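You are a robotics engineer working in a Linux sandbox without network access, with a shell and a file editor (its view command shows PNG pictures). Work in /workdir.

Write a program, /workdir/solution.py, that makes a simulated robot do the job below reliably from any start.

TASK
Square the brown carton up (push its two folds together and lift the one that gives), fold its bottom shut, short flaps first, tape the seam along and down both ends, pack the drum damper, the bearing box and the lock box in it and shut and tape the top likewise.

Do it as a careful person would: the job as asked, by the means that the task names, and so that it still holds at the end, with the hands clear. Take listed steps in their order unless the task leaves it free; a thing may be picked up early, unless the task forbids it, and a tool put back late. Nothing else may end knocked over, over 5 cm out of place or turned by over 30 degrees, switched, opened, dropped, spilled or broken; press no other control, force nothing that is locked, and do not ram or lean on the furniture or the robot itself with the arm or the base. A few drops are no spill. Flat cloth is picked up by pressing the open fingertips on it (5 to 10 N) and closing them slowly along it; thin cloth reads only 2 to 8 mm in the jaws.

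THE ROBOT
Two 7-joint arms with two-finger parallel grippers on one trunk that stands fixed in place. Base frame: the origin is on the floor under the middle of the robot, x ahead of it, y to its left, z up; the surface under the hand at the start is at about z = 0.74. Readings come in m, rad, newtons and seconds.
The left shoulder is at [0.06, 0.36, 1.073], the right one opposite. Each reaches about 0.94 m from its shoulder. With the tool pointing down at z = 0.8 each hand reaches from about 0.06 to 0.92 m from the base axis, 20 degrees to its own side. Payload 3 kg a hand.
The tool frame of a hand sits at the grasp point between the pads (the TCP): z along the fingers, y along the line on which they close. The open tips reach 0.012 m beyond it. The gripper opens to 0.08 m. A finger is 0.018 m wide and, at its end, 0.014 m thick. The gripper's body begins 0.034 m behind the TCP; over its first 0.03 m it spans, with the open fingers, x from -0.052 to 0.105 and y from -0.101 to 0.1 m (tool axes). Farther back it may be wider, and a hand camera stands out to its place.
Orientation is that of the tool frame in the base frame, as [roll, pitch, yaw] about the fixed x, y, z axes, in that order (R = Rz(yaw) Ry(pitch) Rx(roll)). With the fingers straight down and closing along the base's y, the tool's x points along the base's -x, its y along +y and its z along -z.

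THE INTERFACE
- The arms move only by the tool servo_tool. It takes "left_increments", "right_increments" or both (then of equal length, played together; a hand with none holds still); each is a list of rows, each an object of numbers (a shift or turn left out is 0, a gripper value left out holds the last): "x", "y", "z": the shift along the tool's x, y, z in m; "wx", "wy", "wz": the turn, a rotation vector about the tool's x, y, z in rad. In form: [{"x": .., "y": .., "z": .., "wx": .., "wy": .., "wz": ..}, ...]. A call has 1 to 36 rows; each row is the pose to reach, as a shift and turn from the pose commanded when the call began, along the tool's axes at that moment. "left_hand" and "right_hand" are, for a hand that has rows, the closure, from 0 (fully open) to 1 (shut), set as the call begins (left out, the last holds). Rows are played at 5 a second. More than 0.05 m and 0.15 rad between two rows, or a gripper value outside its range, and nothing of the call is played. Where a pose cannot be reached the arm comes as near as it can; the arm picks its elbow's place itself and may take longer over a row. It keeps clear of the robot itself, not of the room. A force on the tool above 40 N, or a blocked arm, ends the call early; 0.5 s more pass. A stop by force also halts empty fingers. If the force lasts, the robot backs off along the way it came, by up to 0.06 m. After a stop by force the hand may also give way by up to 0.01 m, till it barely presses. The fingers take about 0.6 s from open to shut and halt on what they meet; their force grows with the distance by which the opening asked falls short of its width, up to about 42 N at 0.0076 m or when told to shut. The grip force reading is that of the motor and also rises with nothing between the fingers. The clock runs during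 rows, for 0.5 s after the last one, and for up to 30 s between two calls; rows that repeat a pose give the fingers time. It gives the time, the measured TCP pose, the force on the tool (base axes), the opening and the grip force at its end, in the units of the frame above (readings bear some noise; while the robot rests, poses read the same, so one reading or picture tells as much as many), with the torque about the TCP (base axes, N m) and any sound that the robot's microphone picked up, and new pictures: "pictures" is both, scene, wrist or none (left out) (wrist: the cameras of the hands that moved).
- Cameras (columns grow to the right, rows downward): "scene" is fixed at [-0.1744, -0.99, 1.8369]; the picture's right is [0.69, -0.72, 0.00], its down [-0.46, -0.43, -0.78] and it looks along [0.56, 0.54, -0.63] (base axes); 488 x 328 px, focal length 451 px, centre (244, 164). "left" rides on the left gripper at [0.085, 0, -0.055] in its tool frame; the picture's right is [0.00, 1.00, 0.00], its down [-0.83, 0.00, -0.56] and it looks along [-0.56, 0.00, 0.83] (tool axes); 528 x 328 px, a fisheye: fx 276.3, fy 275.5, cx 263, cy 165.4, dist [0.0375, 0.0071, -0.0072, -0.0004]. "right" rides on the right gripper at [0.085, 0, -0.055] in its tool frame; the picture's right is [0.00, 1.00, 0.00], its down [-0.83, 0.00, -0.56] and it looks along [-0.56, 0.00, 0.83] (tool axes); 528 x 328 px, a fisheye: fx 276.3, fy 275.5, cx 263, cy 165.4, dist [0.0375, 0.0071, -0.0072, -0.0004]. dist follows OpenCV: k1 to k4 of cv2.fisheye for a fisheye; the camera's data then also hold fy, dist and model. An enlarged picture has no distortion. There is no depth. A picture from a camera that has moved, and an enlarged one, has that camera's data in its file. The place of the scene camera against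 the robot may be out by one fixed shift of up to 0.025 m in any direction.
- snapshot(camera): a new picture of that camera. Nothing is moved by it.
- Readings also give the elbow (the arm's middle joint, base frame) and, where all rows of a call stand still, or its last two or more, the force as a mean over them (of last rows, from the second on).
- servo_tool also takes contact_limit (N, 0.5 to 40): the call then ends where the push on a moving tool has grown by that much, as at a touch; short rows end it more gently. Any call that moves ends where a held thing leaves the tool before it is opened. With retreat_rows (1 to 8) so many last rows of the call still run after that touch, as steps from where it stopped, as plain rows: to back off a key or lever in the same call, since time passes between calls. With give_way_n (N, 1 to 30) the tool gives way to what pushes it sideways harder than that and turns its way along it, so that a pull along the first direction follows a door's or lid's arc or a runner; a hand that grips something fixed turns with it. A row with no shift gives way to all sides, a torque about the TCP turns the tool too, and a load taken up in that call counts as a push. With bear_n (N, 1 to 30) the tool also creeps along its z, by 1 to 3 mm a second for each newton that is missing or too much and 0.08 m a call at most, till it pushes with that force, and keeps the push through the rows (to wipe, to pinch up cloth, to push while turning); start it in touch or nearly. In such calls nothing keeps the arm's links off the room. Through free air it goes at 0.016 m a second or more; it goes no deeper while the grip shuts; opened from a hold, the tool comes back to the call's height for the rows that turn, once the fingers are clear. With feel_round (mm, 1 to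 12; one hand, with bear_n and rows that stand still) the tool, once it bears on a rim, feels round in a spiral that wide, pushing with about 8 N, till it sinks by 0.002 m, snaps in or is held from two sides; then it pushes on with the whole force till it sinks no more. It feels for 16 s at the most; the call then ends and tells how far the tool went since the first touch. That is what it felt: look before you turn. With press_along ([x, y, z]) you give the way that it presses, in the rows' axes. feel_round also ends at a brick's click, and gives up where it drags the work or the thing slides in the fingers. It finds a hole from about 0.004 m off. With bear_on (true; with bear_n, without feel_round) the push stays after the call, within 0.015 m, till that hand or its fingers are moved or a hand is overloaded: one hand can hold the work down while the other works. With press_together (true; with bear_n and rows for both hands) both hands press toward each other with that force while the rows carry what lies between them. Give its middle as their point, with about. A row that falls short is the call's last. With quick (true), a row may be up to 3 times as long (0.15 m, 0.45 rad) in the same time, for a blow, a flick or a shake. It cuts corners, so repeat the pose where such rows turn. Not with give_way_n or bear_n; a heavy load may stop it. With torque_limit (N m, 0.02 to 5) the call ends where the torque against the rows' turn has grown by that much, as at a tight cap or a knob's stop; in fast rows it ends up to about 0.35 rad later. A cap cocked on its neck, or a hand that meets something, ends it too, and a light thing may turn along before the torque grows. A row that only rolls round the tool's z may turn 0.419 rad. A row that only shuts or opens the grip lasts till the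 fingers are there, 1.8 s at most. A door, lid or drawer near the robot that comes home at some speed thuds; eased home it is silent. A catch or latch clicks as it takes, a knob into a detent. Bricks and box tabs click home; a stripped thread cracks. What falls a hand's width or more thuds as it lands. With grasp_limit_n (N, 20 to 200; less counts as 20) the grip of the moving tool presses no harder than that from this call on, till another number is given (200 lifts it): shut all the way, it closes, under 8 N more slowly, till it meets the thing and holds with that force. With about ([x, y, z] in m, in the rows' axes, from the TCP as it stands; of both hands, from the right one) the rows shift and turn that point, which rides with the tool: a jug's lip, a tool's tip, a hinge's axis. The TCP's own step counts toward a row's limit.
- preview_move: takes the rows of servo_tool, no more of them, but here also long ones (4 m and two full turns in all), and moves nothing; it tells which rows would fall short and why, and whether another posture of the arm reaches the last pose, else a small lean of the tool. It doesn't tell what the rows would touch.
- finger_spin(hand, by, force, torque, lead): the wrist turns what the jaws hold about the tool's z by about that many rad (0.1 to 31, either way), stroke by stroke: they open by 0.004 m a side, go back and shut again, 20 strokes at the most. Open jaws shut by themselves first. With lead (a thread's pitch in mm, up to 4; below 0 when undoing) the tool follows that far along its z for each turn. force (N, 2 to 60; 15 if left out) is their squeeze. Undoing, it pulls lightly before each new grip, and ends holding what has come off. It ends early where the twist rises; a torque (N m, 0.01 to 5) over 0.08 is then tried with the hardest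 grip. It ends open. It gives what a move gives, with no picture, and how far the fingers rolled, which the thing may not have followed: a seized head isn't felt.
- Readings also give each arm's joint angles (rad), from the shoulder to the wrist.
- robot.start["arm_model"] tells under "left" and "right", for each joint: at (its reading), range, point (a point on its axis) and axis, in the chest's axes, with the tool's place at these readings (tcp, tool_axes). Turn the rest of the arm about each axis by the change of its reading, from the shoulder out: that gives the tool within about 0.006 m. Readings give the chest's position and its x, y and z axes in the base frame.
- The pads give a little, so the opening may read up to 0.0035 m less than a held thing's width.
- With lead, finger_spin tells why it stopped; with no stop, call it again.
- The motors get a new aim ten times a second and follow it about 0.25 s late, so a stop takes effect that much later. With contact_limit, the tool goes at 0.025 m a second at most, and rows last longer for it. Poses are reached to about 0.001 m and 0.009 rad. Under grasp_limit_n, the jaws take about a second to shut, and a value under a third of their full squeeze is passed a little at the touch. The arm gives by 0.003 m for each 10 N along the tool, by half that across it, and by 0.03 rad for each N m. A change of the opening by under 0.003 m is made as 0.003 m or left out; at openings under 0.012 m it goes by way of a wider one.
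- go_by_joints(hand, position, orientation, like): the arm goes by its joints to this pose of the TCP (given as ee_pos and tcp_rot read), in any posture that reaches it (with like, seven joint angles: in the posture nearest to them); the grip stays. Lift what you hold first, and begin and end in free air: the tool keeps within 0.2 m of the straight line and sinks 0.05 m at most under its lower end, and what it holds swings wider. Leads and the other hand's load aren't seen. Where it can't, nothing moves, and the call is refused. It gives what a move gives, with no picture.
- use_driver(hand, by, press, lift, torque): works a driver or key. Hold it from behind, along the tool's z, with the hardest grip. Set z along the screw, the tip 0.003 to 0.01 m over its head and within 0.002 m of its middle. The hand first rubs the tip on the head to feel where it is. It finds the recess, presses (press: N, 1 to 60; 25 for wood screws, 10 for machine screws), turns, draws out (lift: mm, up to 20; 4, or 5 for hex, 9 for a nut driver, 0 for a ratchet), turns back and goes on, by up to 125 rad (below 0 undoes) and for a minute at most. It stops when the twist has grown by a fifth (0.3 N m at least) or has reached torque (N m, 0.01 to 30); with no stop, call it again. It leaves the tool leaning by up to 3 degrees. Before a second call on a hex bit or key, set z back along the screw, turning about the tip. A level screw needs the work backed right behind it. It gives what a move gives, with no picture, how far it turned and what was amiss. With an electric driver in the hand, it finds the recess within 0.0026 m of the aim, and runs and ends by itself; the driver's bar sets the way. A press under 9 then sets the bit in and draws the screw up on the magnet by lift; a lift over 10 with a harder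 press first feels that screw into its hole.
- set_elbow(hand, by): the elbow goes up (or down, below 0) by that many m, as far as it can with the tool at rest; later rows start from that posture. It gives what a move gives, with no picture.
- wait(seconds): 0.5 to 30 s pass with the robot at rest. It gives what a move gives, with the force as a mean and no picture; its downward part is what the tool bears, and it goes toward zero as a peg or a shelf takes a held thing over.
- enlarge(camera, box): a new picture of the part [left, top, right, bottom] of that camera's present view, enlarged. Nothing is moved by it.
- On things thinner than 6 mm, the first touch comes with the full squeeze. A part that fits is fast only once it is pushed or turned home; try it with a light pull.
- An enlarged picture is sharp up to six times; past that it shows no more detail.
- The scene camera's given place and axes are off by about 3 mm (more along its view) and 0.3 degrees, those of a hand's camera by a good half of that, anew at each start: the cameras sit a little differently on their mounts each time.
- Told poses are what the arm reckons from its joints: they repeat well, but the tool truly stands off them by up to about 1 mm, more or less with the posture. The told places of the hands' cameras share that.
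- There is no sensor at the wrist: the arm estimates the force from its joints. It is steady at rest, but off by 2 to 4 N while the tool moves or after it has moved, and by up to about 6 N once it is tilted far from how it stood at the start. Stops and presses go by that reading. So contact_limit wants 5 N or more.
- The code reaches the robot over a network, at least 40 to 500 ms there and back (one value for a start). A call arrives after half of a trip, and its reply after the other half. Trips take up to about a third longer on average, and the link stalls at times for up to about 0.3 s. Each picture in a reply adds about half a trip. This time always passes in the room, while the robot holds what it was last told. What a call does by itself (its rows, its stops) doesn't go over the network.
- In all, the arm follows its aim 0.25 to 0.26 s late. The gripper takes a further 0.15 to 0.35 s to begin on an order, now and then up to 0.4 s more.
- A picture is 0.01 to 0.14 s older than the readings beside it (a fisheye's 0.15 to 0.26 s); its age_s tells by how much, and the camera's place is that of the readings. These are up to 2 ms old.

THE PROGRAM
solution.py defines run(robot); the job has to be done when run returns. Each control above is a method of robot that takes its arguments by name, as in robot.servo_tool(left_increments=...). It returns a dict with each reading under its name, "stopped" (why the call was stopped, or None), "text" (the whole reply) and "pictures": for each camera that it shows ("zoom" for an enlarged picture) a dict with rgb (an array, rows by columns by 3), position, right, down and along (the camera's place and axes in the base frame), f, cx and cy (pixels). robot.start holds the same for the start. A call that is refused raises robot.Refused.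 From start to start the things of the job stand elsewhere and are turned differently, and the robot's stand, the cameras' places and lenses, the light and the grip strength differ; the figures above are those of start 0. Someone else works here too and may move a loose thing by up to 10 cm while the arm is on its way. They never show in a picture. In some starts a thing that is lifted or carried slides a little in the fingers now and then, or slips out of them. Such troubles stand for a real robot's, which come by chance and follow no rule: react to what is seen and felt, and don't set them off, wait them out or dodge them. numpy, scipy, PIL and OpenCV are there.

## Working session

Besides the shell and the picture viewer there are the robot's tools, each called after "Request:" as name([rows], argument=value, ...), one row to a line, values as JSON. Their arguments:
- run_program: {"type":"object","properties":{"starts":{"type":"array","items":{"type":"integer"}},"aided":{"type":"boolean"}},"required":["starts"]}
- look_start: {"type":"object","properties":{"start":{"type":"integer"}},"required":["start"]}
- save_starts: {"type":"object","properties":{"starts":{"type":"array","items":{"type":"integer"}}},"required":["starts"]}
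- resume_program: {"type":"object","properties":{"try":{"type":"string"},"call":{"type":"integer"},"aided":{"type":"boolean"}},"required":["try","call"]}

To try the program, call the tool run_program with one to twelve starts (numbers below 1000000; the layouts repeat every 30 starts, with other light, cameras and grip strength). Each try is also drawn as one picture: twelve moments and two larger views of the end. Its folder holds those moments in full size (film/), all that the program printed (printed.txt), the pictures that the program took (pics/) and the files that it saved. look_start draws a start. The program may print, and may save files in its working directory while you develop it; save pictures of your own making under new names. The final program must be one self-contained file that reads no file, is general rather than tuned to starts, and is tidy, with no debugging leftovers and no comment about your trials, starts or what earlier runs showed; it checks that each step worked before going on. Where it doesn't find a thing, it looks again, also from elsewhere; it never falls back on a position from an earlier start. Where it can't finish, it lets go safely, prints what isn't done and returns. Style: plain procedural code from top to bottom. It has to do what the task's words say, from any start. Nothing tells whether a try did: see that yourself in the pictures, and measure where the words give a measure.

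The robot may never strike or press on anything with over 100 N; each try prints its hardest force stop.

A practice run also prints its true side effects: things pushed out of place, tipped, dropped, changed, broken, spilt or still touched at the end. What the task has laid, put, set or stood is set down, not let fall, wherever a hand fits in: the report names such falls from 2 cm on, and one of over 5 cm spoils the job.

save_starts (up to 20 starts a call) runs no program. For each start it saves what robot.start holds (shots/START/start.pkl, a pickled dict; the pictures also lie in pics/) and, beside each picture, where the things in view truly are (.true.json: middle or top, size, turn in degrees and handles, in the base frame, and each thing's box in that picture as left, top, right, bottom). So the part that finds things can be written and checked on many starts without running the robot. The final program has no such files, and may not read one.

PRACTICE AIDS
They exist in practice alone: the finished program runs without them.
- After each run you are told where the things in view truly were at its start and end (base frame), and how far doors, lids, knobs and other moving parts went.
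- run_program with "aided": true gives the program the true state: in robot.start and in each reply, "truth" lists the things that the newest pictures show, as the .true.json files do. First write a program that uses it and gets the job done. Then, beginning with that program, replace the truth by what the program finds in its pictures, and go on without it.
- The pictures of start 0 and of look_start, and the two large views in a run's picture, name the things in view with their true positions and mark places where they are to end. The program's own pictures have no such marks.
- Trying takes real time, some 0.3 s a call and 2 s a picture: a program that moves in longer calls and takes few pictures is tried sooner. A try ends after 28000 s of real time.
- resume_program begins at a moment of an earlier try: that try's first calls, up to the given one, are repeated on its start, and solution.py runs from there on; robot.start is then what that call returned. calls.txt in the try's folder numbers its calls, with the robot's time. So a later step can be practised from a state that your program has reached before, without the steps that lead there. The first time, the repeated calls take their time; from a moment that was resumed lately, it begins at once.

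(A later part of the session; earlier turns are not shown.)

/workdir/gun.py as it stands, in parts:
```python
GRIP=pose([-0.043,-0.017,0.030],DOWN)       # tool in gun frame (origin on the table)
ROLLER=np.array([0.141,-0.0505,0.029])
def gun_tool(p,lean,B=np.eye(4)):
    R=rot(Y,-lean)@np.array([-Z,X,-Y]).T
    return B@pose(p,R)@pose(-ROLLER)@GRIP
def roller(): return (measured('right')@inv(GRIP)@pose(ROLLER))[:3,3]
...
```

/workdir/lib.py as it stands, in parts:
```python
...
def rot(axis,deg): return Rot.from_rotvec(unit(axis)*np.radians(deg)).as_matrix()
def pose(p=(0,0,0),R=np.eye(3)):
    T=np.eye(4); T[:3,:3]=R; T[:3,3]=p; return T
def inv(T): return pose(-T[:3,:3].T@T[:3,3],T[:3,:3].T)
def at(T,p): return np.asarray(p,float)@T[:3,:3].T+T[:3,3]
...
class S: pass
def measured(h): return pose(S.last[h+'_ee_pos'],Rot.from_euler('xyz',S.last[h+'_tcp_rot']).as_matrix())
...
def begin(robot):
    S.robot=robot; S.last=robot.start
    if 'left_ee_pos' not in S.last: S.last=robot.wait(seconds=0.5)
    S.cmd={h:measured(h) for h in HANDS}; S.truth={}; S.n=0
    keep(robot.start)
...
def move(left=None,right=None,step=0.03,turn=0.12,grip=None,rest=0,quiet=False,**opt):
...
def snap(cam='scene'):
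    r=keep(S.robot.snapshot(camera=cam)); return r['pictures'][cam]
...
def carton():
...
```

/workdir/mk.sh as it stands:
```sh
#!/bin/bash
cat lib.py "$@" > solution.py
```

```bash
cd /workdir && ls && cat lib.py && cat gun.py && cat e9.py && ls runs/025_start3 runs/025_start3/pics runs/025_start3/film
```

```text
e1.py
e2.py
e3.py
e4.py
e5.py
e6.py
e7.py
e8.py
e9.py
gun.py
kin.py
lib.py
mk.sh
mont.py
ov.py
pics
runs
shots
solution.py
start0
t1.py
v
import numpy as np, cv2, json
from scipy.spatial.transform import Rotation as Rot
HANDS=('left','right')
X,Y,Z=np.eye(3)
def unit(v):
    v=np.asarray(v,float); return v/np.linalg.norm(v)
def rot(axis,deg): return Rot.from_rotvec(unit(axis)*np.radians(deg)).as_matrix()
def pose(p=(0,0,0),R=np.eye(3)):
    T=np.eye(4); T[:3,:3]=R; T[:3,3]=p; return T
def inv(T): return pose(-T[:3,:3].T@T[:3,3],T[:3,:3].T)
def at(T,p): return np.asarray(p,float)@T[:3,:3].T+T[:3,3]
def aim(z,x):
    z=unit(z); x=unit(np.asarray(x,float)-z*np.dot(x,z)); return np.array([x,np.cross(z,x),z]).T
def shifted(T,d): return pose(T[:3,3]+d,T[:3,:3])
DOWN=aim(-Z,-X)
def gap(A,B): return np.linalg.norm(A[:3,3]-B[:3,3]), Rot.from_matrix(A[:3,:3].T@B[:3,:3]).magnitude()
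def blend(A,B,s):
    w=Rot.from_matrix(A[:3,:3].T@B[:3,:3]).as_rotvec()
    return pose(A[:3,3]+s*(B[:3,3]-A[:3,3]),A[:3,:3]@Rot.from_rotvec(s*w).as_matrix())
class S: pass
def measured(h): return pose(S.last[h+'_ee_pos'],Rot.from_euler('xyz',S.last[h+'_tcp_rot']).as_matrix())
def force(h): return np.array(S.last[h+'_contact_force'])
def begin(robot):
    S.robot=robot; S.last=robot.start
    if 'left_ee_pos' not in S.last: S.last=robot.wait(seconds=0.5)
    S.cmd={h:measured(h) for h in HANDS}; S.truth={}; S.n=0
    keep(robot.start)
def keep(r):
    if r.get('truth'):
        t=r['truth']
        if isinstance(t,dict): t=t.get('things',t)
        S.seen={a['name']:a for a in t}; S.truth.update(S.seen)
    return r
def rows_of(A,path):
    out=[]
    for B in path:
        D=inv(A)@B; w=Rot.from_matrix(D[:3,:3]).as_rotvec()
        out.append(dict(zip(('x','y','z','wx','wy','wz'),map(float,[*D[:3,3],*w]))))
    return out
def move(left=None,right=None,step=0.03,turn=0.12,grip=None,rest=0,quiet=False,**opt):
    way={h:(w if isinstance(w,list) else [w]) for h,w in zip(HANDS,(left,right)) if w is not None}
    grip=grip or {}
    for h in grip: way.setdefault(h,[S.cmd[h]])
    n=max(map(len,way.values()))
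    way={h:[S.cmd[h]]+w+[w[-1]]*(n-len(w)) for h,w in way.items()}
    path={h:[] for h in way}
    for i in range(n):
        k=max(1,*[int(np.ceil(max(d/step,a/turn)-1e-6)) for d,a in (gap(w[i],w[i+1]) for w in way.values())])
        for h,w in way.items(): path[h]+=[blend(w[i],w[i+1],(j+1)/k) for j in range(k)]
    for h in path: path[h]+=[path[h][-1]]*rest
    total=len(next(iter(path.values())))
    for i in range(0,total,36):
        args={h+'_increments':rows_of(S.cmd[h],p[i:i+36]) for h,p in path.items()}
        args.update({h+'_hand':float(g) for h,g in grip.items()})
        S.last=keep(S.robot.servo_tool(**args,**opt))
        for h,p in path.items():
            S.cmd[h]=p[i:i+36][-1]
            d,a=gap(S.cmd[h],measured(h))
            if S.last['stopped'] or d>0.005+0.0006*np.linalg.norm(force(h)) or a>0.08 or 'bear_n' in opt or 'give_way_n' in opt:
                if not S.last['stopped']: print('  resync',h,round(d,4),round(a,3))
                S.cmd[h]=measured(h)
        if not quiet: status(path)
        extra=[l for l in S.last['text'].split('\n') if not l.startswith(('time','left_','right_','chest','left joints','right joints','stops so','stopped in'))]
        if extra and not quiet: print('   #',extra)
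        if S.last['stopped'] or 'out of reach' in S.last['text']: return False
    return True
def status(hands=HANDS):
    r=S.last
    print('t%.1f'%r['time'],*[f"{h[0]} {np.round(r[h+'_ee_pos'],4).tolist()} F{r[h+'_contact_force']} w{r[h+'_gripper_width']}" for h in hands],r['stopped'] or '',r.get('sound',''))
def snap(cam='scene'):
    r=keep(S.robot.snapshot(camera=cam)); return r['pictures'][cam]
def angles():
    print('   ',' '.join(n.replace('brown carton ','').replace(' ','_').replace('_flap','')+'=%.0f'%t['now'] for n,t in sorted(S.seen.items()) if 'now' in t and abs(t['now'])>0.5),'| in',[S.seen['brown carton inside'][k] for k in ('top','yaw')] if 'brown carton inside' in S.seen else None, [S.seen['brown carton'][k] for k in ('centre','yaw','tilt')] if 'brown carton' in S.seen else None)
def save(name,pic): cv2.imwrite(name+'.png',pic['rgb'][:,:,::-1])
CAMR=np.array([[0,1,0],[-.8275,0,-.5614],[-.5614,0,.8275]]).T
CAM=pose([0.085,0,-0.055],CAMR)
def looking(c,tgt,down):
    a=unit(np.array(tgt,float)-c); d=np.array(down,float); d=unit(d-a*(a@d))
    return pose(c,np.array([np.cross(d,a),d,a]).T)@inv(CAM)
def zoom(cam,P,half=60):
    pic=snap(cam); u,v=project(pic,P); h,w=pic['rgb'].shape[:2]
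    u=np.clip(u,half*1.4,w-half*1.4); v=np.clip(v,half,h-half)
    return keep(S.robot.enlarge(camera=cam,box=[int(u-half*1.4),int(v-half),int(u+half*1.4),int(v+half)]))['pictures']['zoom']
def project(pic,P):
    d=(np.asarray(P,float)-pic['position'])@np.array([pic['right'],pic['down'],pic['along']]).T
    if pic.get('model')=='fisheye':
        r=np.hypot(d[...,0],d[...,1]); t=np.arctan2(r,d[...,2]); k=pic['dist']
        s=t*(1+k[0]*t**2+k[1]*t**4+k[2]*t**6+k[3]*t**8)/np.maximum(r,1e-9)
    else: s=1/d[...,2]
    return np.stack([pic['cx']+pic['f']*d[...,0]*s,pic['cy']+pic.get('fy',pic['f'])*d[...,1]*s],-1)
def mid(cam,half=60):
    return keep(S.robot.enlarge(camera=cam,box=[int(264-half*1.4),164-half,int(264+half*1.4),164+half]))['pictures']['zoom']
def carton():
    P=[];Q=[]
    side={'front':(0,-.0765,.0505),'back':(0,.0765,.0505),'left':(.107,0,.047),'right':(-.107,0,.047)}
    for n,t in S.seen.items():
        w=n.split()
        if n=='brown carton': P.append((0,-.0765,0)); Q.append(t['centre'])
        elif n.endswith('wall'): P.append((*side[w[2]][:2],0)); Q.append(t['centre'])
        elif n.endswith('flap'): s=side[w[2]]; P.append((s[0],s[1],s[2]*(1 if w[3]=='top' else -1))); Q.append(t['pivot'])
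    P=np.array(P);Q=np.array(Q)
    if len(P)<3: print('   carton not seen',len(P)); return None
    R=Rot.align_vectors(Q-Q.mean(0),P-P.mean(0))[0].as_matrix(); C=pose(Q.mean(0)-R@P.mean(0),R)
    print('   C',C[:3,3].round(4).tolist(),'x',C[:3,0].round(3).tolist(),'z',C[:3,2].round(3).tolist(),'err %.4f'%abs(at(C,P)-Q).max(),' '.join(''.join(a[0] for a in n.split()[2:4])+'=%.0f'%t['now'] for n,t in sorted(S.seen.items()) if 'now' in t and (abs(t['now'])>0.5 or 'wall' in n)))
    return C
def joints():
    for h in HANDS: print('   q',h,S.last[h+'_joint angles'] if h+'_joint angles' in S.last else [k for k in S.last if 'joint' in k],S.last[h+'_elbow'])
SHOULDER={'left':np.array([0.06,0.36,1.073]),'right':np.array([0.06,-0.36,1.073])}
def stretch(h,T):
    s=at(inv(T),SHOULDER[h]); return np.hypot(np.hypot(s[0],s[1])-0.088,s[2]+0.21)
GRIP=pose([-0.043,-0.017,0.030],DOWN)       # tool in gun frame (origin on the table)
ROLLER=np.array([0.141,-0.0505,0.029])
def gun_tool(p,lean,B=np.eye(4)):
    R=rot(Y,-lean)@np.array([-Z,X,-Y]).T
    return B@pose(p,R)@pose(-ROLLER)@GRIP
def roller(): return (measured('right')@inv(GRIP)@pose(ROLLER))[:3,3]
def gun_truth(F=np.eye(4)):
    g=S.seen.get('red tape gun')
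    if g:
        T=inv(measured('right')); c=at(T,g['centre']); h=at(T,g['handles'][0])
        print('   gun in tool: centre',c.round(4),'handle',h.round(4), 'roller',at(inv(F),roller()).round(4),[t for n,t in S.seen.items() if 'tape' in n and 'gun' not in n])
def peek(P,half=45):
    pic=S.scene; u,v=project(pic,P); h,w=pic['rgb'].shape[:2]
    u=np.clip(u,half*1.4,w-half*1.4); v=np.clip(v,half,h-half)
    return keep(S.robot.enlarge(camera='scene',box=[int(u-half*1.4),int(v-half),int(u+half*1.4),int(v+half)]))['pictures']['zoom']
def run(robot):
    begin(robot); S.scene=snap()
    F=pose([0.683,-0.121,0.74+0.180],rot(Z,-1.5))
    S.cmd['right']=gun_tool([0.02,0,0.0105],3,F)
    def side(h,x=0.02,y=0.055,lean=45):
        t=np.radians(lean); return F@pose([x,y,h],aim([0,-np.cos(t),-np.sin(t)],[0,np.sin(t),-np.cos(t)]))@pose([-0.008,0,-0.012])
    L=S.cmd['left']
    move(left=[shifted(L,[-0.01,0,0.025]),shifted(L,[-0.03,0.08,0.04])],right=S.cmd['right'],step=0.015,pictures='scene'); carton()
    move(left=[side(0.06,-0.04,0.12),side(0.02)],grip={'left':0.2},turn=0.14)
    move(left=side(-0.004),step=0.008,rest=2,pictures='scene'); status(); carton()
    move(right=[gun_tool([0.02-0.12*s,0,0.0105-0.0015*s],3+32*s,F) for s in np.linspace(0,1,13)],step=0.006,rest=2,pictures='scene'); status(); gun_truth(F); carton()
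    arc=[gun_tool([-0.1035-0.0135*np.sin(a),0,-0.005+0.014*np.cos(a)],35+30*a/1.571,F) for a in np.radians((0,15,30,45,60,75,90))]
    move(right=arc,step=0.004,turn=0.05,rest=2,pictures='scene'); status(); gun_truth(F); carton()
    move(right=gun_tool([-0.117,0,-0.058],65,F),step=0.005,rest=2,pictures='scene'); status(); gun_truth(F); carton()
    for lean in (55,48,42,36,30):
        move(right=gun_tool([-0.1185,0,-0.058],lean,F),step=0.005,turn=0.04,rest=2,pictures='scene'); gun_truth(F); carton()
runs/025_start3:
calls.txt
film
film.png
pics
printed.txt
solution.py

runs/025_start3/film:
00_250s.png
01_264s.png
02_280s.png
03_283s.png
04_289s.png
05_302s.png
06_309s.png
07_316s.png
08_318s.png
09_321s.png
10_325s.png
11_326s.png

runs/025_start3/pics:
135_zoom.json
135_zoom.png
136_scene.json
136_scene.png
137_scene.json
137_scene.png
139_scene.json
139_scene.png
140_scene.json
140_scene.png
141_scene.json
141_scene.png
142_scene.json
142_scene.png
143_scene.json
143_scene.png
144_scene.json
144_scene.png
145_scene.json
145_scene.png
146_scene.json
146_scene.png
147_scene.json
147_scene.png
148_scene.json
148_scene.png
```

```bash
cd /workdir && tail -60 runs/025_start3/printed.txt; tail -15 runs/025_start3/calls.txt | cut -c1-250
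```

```text
t282.9 l [0.5966, -0.0395, 0.9671] F[-1.5, -3.0, -4.0] w0.0521 r [0.7273, -0.1251, 1.1176] F[3.4, -0.5, 0.6] w0.0218  
   C [0.6823, -0.1205, 0.8663] x [1.0, -0.027, -0.002] z [-0.002, -0.0, -1.0] err 0.0026 bb=90 bw=92 fb=90 lb=90 lw=88 rb=90 rw=88
t287.3 l [0.7055, -0.0617, 0.948] F[2.4, -0.7, -3.1] w0.0641  
t289.2 l [0.7059, -0.0626, 0.9335] F[-0.3, -1.3, 15.4] w0.0638  
t289.2 l [0.7059, -0.0626, 0.9335] F[-0.3, -1.3, 15.4] w0.0638 r [0.7267, -0.1254, 1.1177] F[4.9, -1.7, 1.2] w0.0218  
   C [0.6823, -0.1215, 0.8663] x [1.0, -0.027, -0.002] z [-0.002, -0.0, -1.0] err 0.0026 bb=90 bw=92 fb=90 lb=90 lw=88 rb=90 rw=88
t297.5 r [0.5637, -0.1185, 1.1111] F[9.3, -0.7, 5.2] w0.0218  
   # ['heard: rip, rip, rip, rip']
t301.6 r [0.5047, -0.116, 1.1004] F[7.2, -2.3, 4.7] w0.0218  
   # ['heard: rip, rip']
t301.6 l [0.706, -0.0628, 0.9335] F[-0.9, -0.4, 16.0] w0.0638 r [0.5047, -0.116, 1.1004] F[7.2, -2.3, 4.7] w0.0218  
   gun in tool: centre [-0.0441  0.018  -0.0005] handle [ 0.0497  0.0003 -0.0011] roller [-0.0984  0.0003  0.0113] []
   C [0.6823, -0.1218, 0.8663] x [1.0, -0.027, -0.002] z [-0.002, -0.001, -1.0] err 0.0026 bb=90 bw=92 fb=90 lb=90 lw=88 rb=90 rw=88
t309.3 r [0.4133, -0.1119, 1.0249] F[3.0, 0.0, 6.9] w0.023  
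t309.3 l [0.7061, -0.0629, 0.9335] F[-0.1, -0.9, 15.8] w0.0638 r [0.4133, -0.1119, 1.0249] F[3.0, 0.0, 6.9] w0.023  
   gun in tool: centre [-0.0424  0.0197 -0.0004] handle [ 0.0502 -0.0033 -0.0009] roller [-0.1147  0.0009  0.0005] []
   C [0.6823, -0.1221, 0.8663] x [1.0, -0.029, -0.001] z [-0.001, -0.001, -1.0] err 0.0025 bb=90 bt=1 bw=92 fb=90 lb=90 lw=88 rb=90 rw=88
t313.0 r [0.4138, -0.1117, 0.9728] F[4.0, -2.0, 8.7] w0.0295  
   # ['heard: rip']
t313.0 l [0.7062, -0.0628, 0.9335] F[-0.2, -0.7, 15.9] w0.0638 r [0.4138, -0.1117, 0.9728] F[4.0, -2.0, 8.7] w0.0295  
   gun in tool: centre [-0.0369  0.0318 -0.0005] handle [ 0.045  -0.0163 -0.0012] roller [-0.1122  0.0011 -0.0486] []
   C [0.6823, -0.1218, 0.8663] x [1.0, -0.027, -0.002] z [-0.002, -0.001, -1.0] err 0.0026 bb=90 bw=92 fb=90 lb=90 lw=88 rb=90 rw=88
t315.8 r [0.4331, -0.1124, 0.9972] F[2.5, 0.7, 7.1] w0.0307  
   gun in tool: centre [-0.0358  0.0331 -0.0008] handle [ 0.0445 -0.0178 -0.0014] roller [-0.1127  0.0017 -0.0497] []
   C [0.6823, -0.1216, 0.8663] x [1.0, -0.027, -0.002] z [-0.002, -0.002, -1.0] err 0.0026 bb=90 bw=92 fb=90 lb=90 lw=88 rb=90 rw=88
t318.3 r [0.4498, -0.1134, 1.013] F[1.8, -1.0, 6.8] w0.0315  
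   # ['heard: rip']
   gun in tool: centre [-0.0357  0.0342 -0.0007] handle [ 0.043  -0.0181 -0.0013] roller [-0.1116  0.0013 -0.049 ] []
   C [0.6823, -0.1216, 0.8663] x [1.0, -0.027, -0.002] z [-0.002, -0.002, -1.0] err 0.0026 bb=90 bw=92 fb=90 lb=90 lw=88 rb=90 rw=88
t320.6 r [0.4669, -0.1139, 1.0251] F[3.5, -1.2, 9.7] w0.0325  
   gun in tool: centre [-0.0355  0.0354 -0.0003] handle [ 0.0423 -0.0198 -0.0017] roller [-0.1097  0.0013 -0.0487] []
   C [0.6823, -0.1217, 0.8663] x [1.0, -0.027, -0.002] z [-0.002, -0.002, -1.0] err 0.0026 bb=90 bw=92 fb=90 lb=90 lw=88 rb=90 rw=88
t322.9 r [0.4836, -0.1148, 1.0348] F[2.6, -0.3, 11.5] w0.0337  
   # ['heard: rip']
   gun in tool: centre [-0.0342  0.0372 -0.0004] handle [ 0.0411 -0.0213 -0.0017] roller [-0.1084  0.0011 -0.0485] []
   C [0.6823, -0.1217, 0.8663] x [1.0, -0.027, -0.002] z [-0.002, -0.002, -1.0] err 0.0026 bb=90 bw=92 fb=90 lb=90 lw=87 rb=90 rw=87
t325.2 r [0.5019, -0.1155, 1.044] F[1.3, -2.2, 12.8] w0.0349  
   # ['heard: rip']
   gun in tool: centre [-0.0318  0.0379 -0.0006] handle [ 0.0409 -0.0228 -0.0012] roller [-0.1055  0.0006 -0.047 ] []
   C [0.6823, -0.1215, 0.8663] x [1.0, -0.027, -0.002] z [-0.002, -0.0, -1.0] err 0.0026 bb=90 bw=93 fb=90 lb=90 lw=87 rb=90 rw=87
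93 279.2 s servo_tool
94 279.6 s enlarge
95 280.2 s snapshot
96 282.9 s servo_tool
97 287.3 s servo_tool
98 289.2 s servo_tool
99 297.5 s servo_tool
100 301.6 s servo_tool
101 309.3 s servo_tool
102 313.0 s servo_tool
103 315.8 s servo_tool
104 318.3 s servo_tool
105 320.6 s servo_tool
106 322.9 s servo_tool
107 325.2 s servo_tool
```

View /workdir/runs/025_start3/film.png

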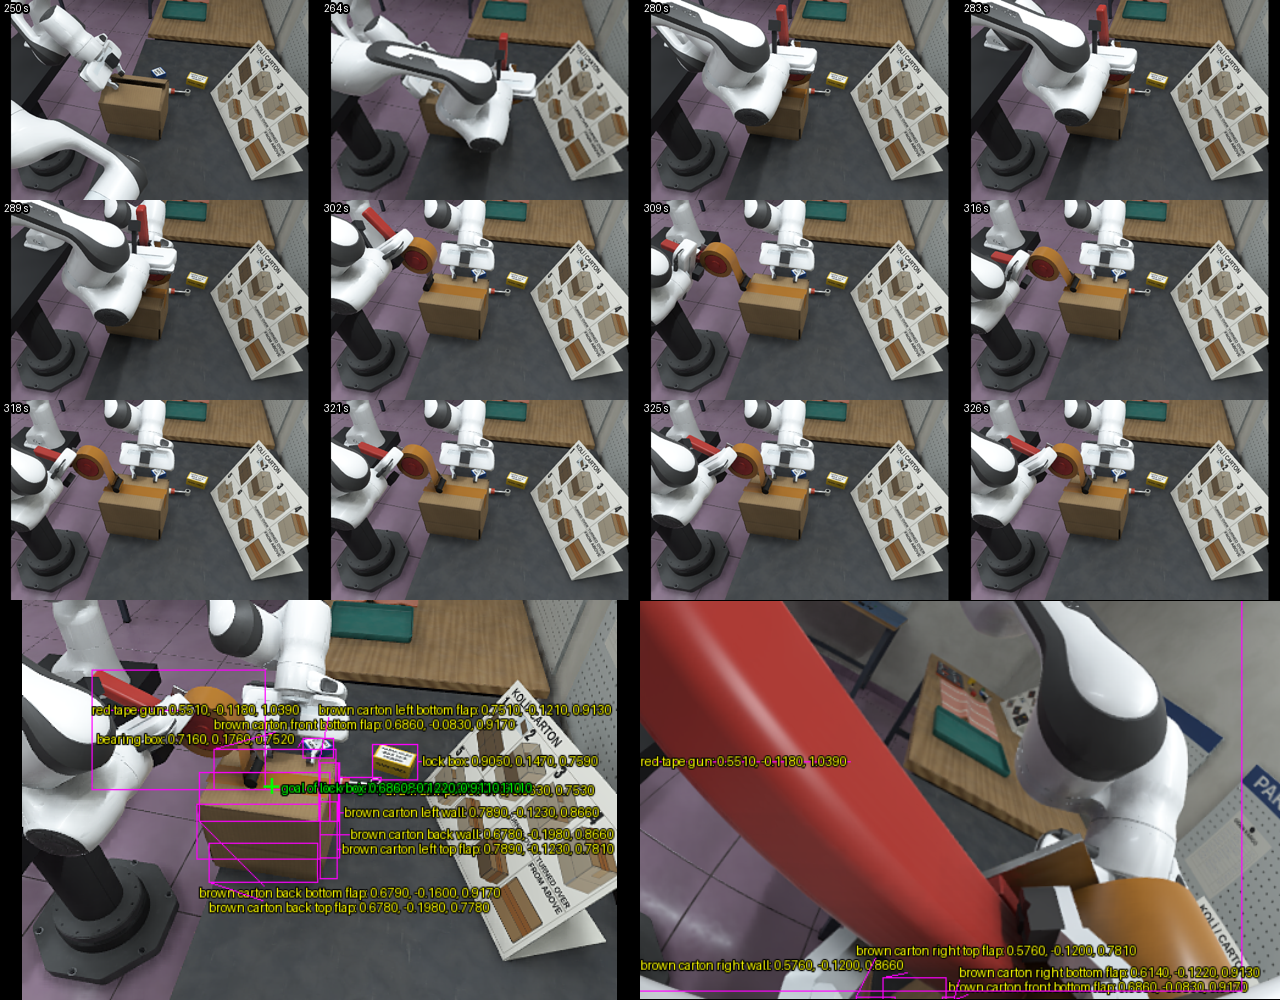

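View /workdir/start0/pics/000_scene.png

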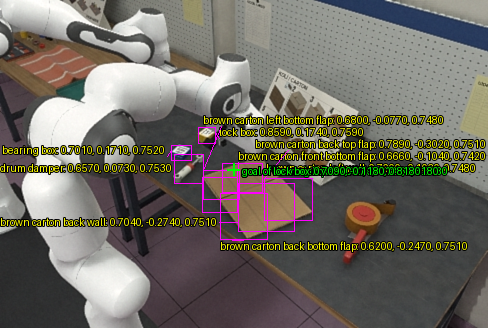

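```bash
cd /workdir && python3 - <<'E'
import cv2,numpy as np
ims=[]
for n in (140,141,142,143,145,148):
    im=cv2.imread(f'runs/025_start3/pics/{n}_scene.png')
    c=im[40:210,70:290]
    ims.append(cv2.resize(c,None,fx=3,fy=3,interpolation=cv2.INTER_CUBIC))
cv2.imwrite('v/a.png',np.vstack([np.hstack(ims[i:i+2]) for i in (0,2,4)]))
E
cat ov.py
```

```text
import json,glob,sys
from lib import *
def load(f):
    j=json.load(open(f[:-4]+'.json')); j['rgb']=cv2.imread(f)[:,:,::-1].copy(); return j
def project(pic,P):
    d=(np.asarray(P,float)-pic['position'])@np.array([pic['right'],pic['down'],pic['along']]).T
    if pic.get('model')=='fisheye':
        r=np.hypot(d[...,0],d[...,1]); t=np.arctan2(r,d[...,2]); k=pic['dist']
        s=t*(1+k[0]*t**2+k[1]*t**4+k[2]*t**6+k[3]*t**8)/np.maximum(r,1e-9)
    else: s=1/d[...,2]
    return np.stack([pic['cx']+pic['f']*d[...,0]*s,pic['cy']+pic.get('fy',pic['f'])*d[...,1]*s],-1)
def plane(pic,o,u,v,ur,vr,res):
    a=np.arange(*ur,res); b=np.arange(*vr,res)
    P=np.array(o)+a[None,:,None]*np.array(u)+b[:,None,None]*np.array(v)
    m=project(pic,P).astype(np.float32)-0.5
    return cv2.remap(pic['rgb'],m[...,0],m[...,1],cv2.INTER_LINEAR)
def grid(im,ur,vr,res,g=0.02):
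    im=im.copy(); o=im.copy()
    for x in np.arange(np.ceil(ur[0]/g),ur[1]/g)*g:
        c=int(round((x-ur[0])/res)); cv2.line(o,(c,0),(c,9999),(255,255,0),1); cv2.putText(im,'%d'%round(x*1000),(c+1,10),0,0.3,(0,255,255))
    for y in np.arange(np.ceil(vr[0]/g),vr[1]/g)*g:
        c=int(round((y-vr[0])/res)); cv2.line(o,(0,c),(9999,c),(255,255,0),1); cv2.putText(im,'%d'%round(y*1000),(1,c-1),0,0.3,(0,255,255))
    return cv2.addWeighted(im,0.75,o,0.25,0)
```

View /workdir/v/a.png

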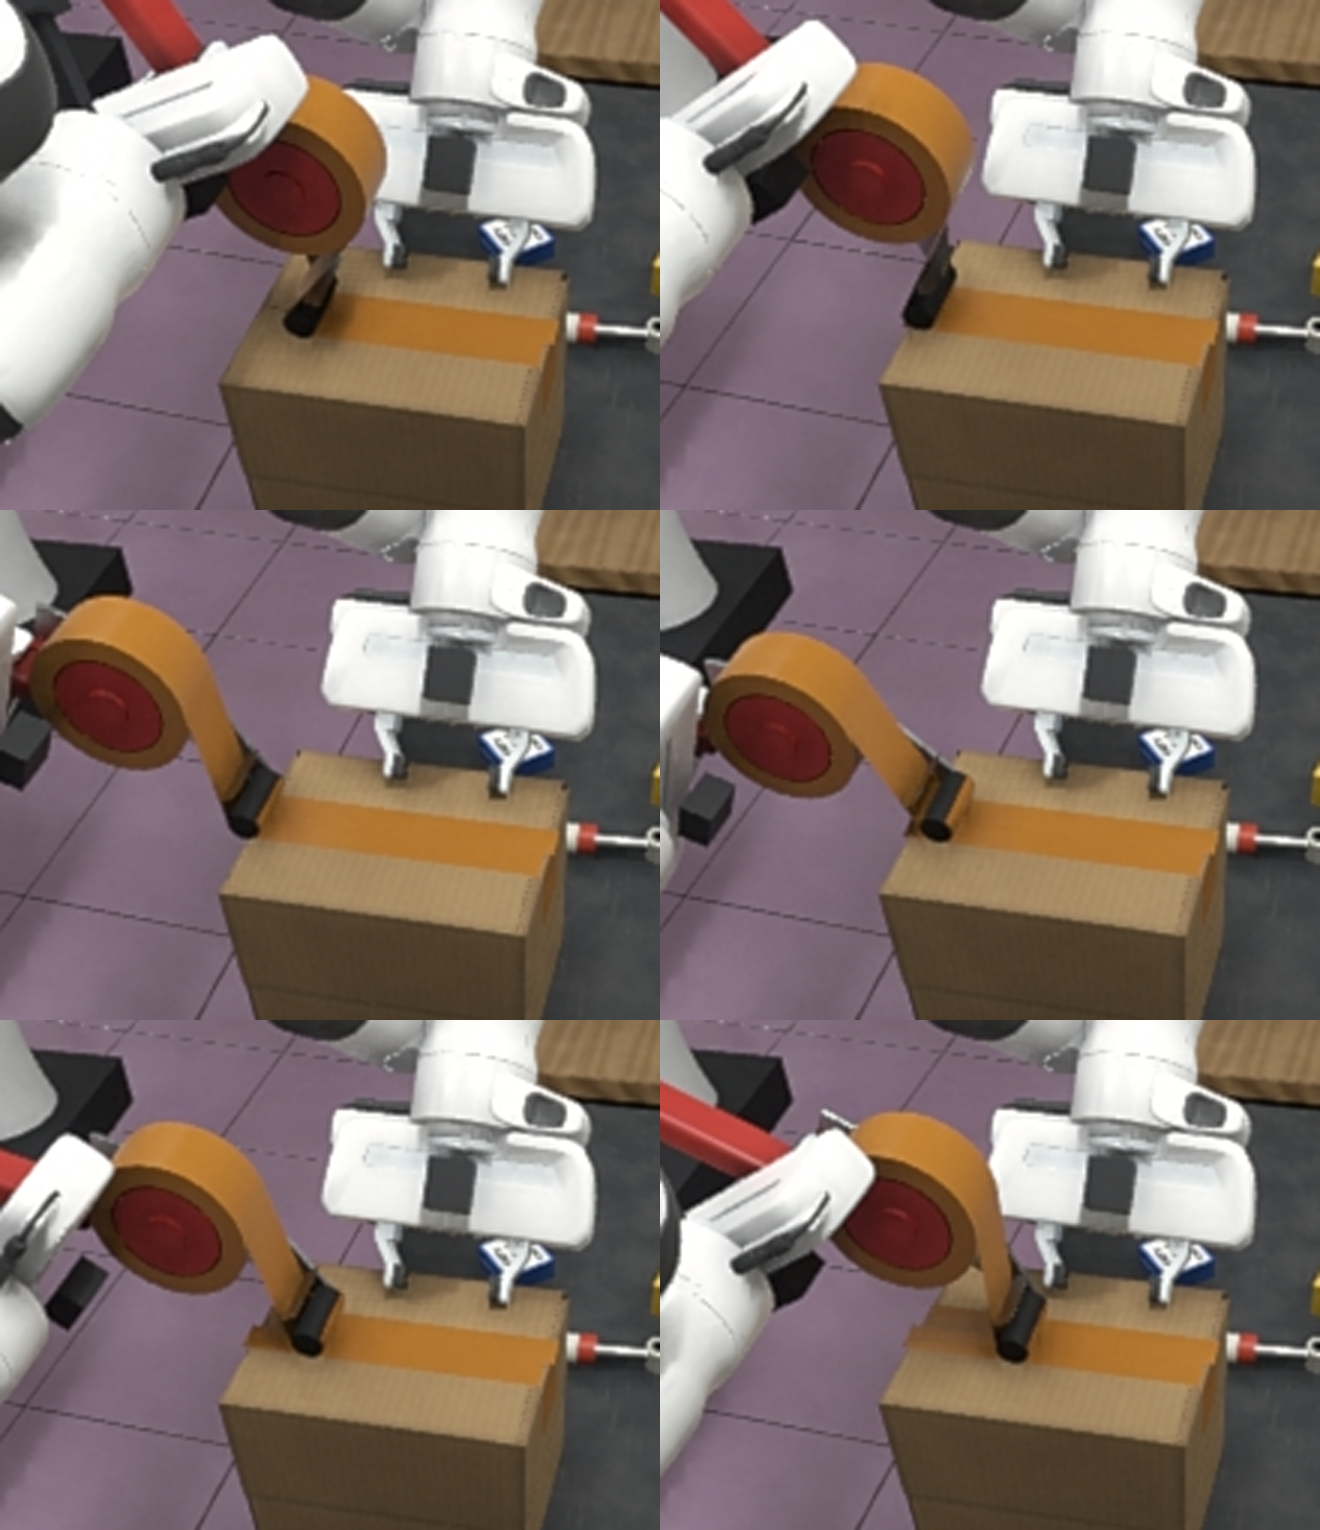

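```bash
cd /workdir
cat >> gun.py <<'E'
def real_roller(F):
    g=S.seen.get('red tape gun')
    if not g: return
    T=measured('right'); c=at(inv(T),g['centre']); h=at(inv(T),g['handles'][0]); d=h-c
    a=np.degrees(np.arctan2(d[1],d[0])-np.arctan2(-0.0177,0.0938))
    r=at(inv(F)@T@pose(R=rot(Z,a))@inv(GRIP),ROLLER)
    print('   turn in grip %.1f'%a,'roller',r.round(4),'told',at(inv(F),roller()).round(4))
E
cat > e10.py <<'E'
def run(robot):
    begin(robot); S.scene=snap()
    F=pose([0.6823,-0.1218,0.74+0.180],rot(Z,-1.5))
    G=lambda x,z,lean: gun_tool([x,0,z],lean,F)
    S.cmd['right']=G(-0.1,0.009,35)
    def go(path,**k):
        move(right=path,rest=2,pictures='scene',**k); real_roller(F)
    go([G(-0.112,0.010,40),G(-0.124,0.006,48),G(-0.128,-0.004,56)],step=0.004,turn=0.06)
    go([G(-0.124,-0.012,62),G(-0.117,-0.016,65)],step=0.004,turn=0.06)
    go(G(-0.117,-0.062,65),step=0.005); carton()
    for lean in (50,42,34,26,18):
        x=-0.1185-max(0,40-lean)*0.0005
        go(G(x,-0.062,lean),step=0.005,turn=0.06)
    go(G(-0.145,-0.075,18),step=0.005,turn=0.06)
    go(G(-0.18,-0.06,18),step=0.008,turn=0.06); carton()
E
./mk.sh gun.py e10.py
```

```text
(no output)
```

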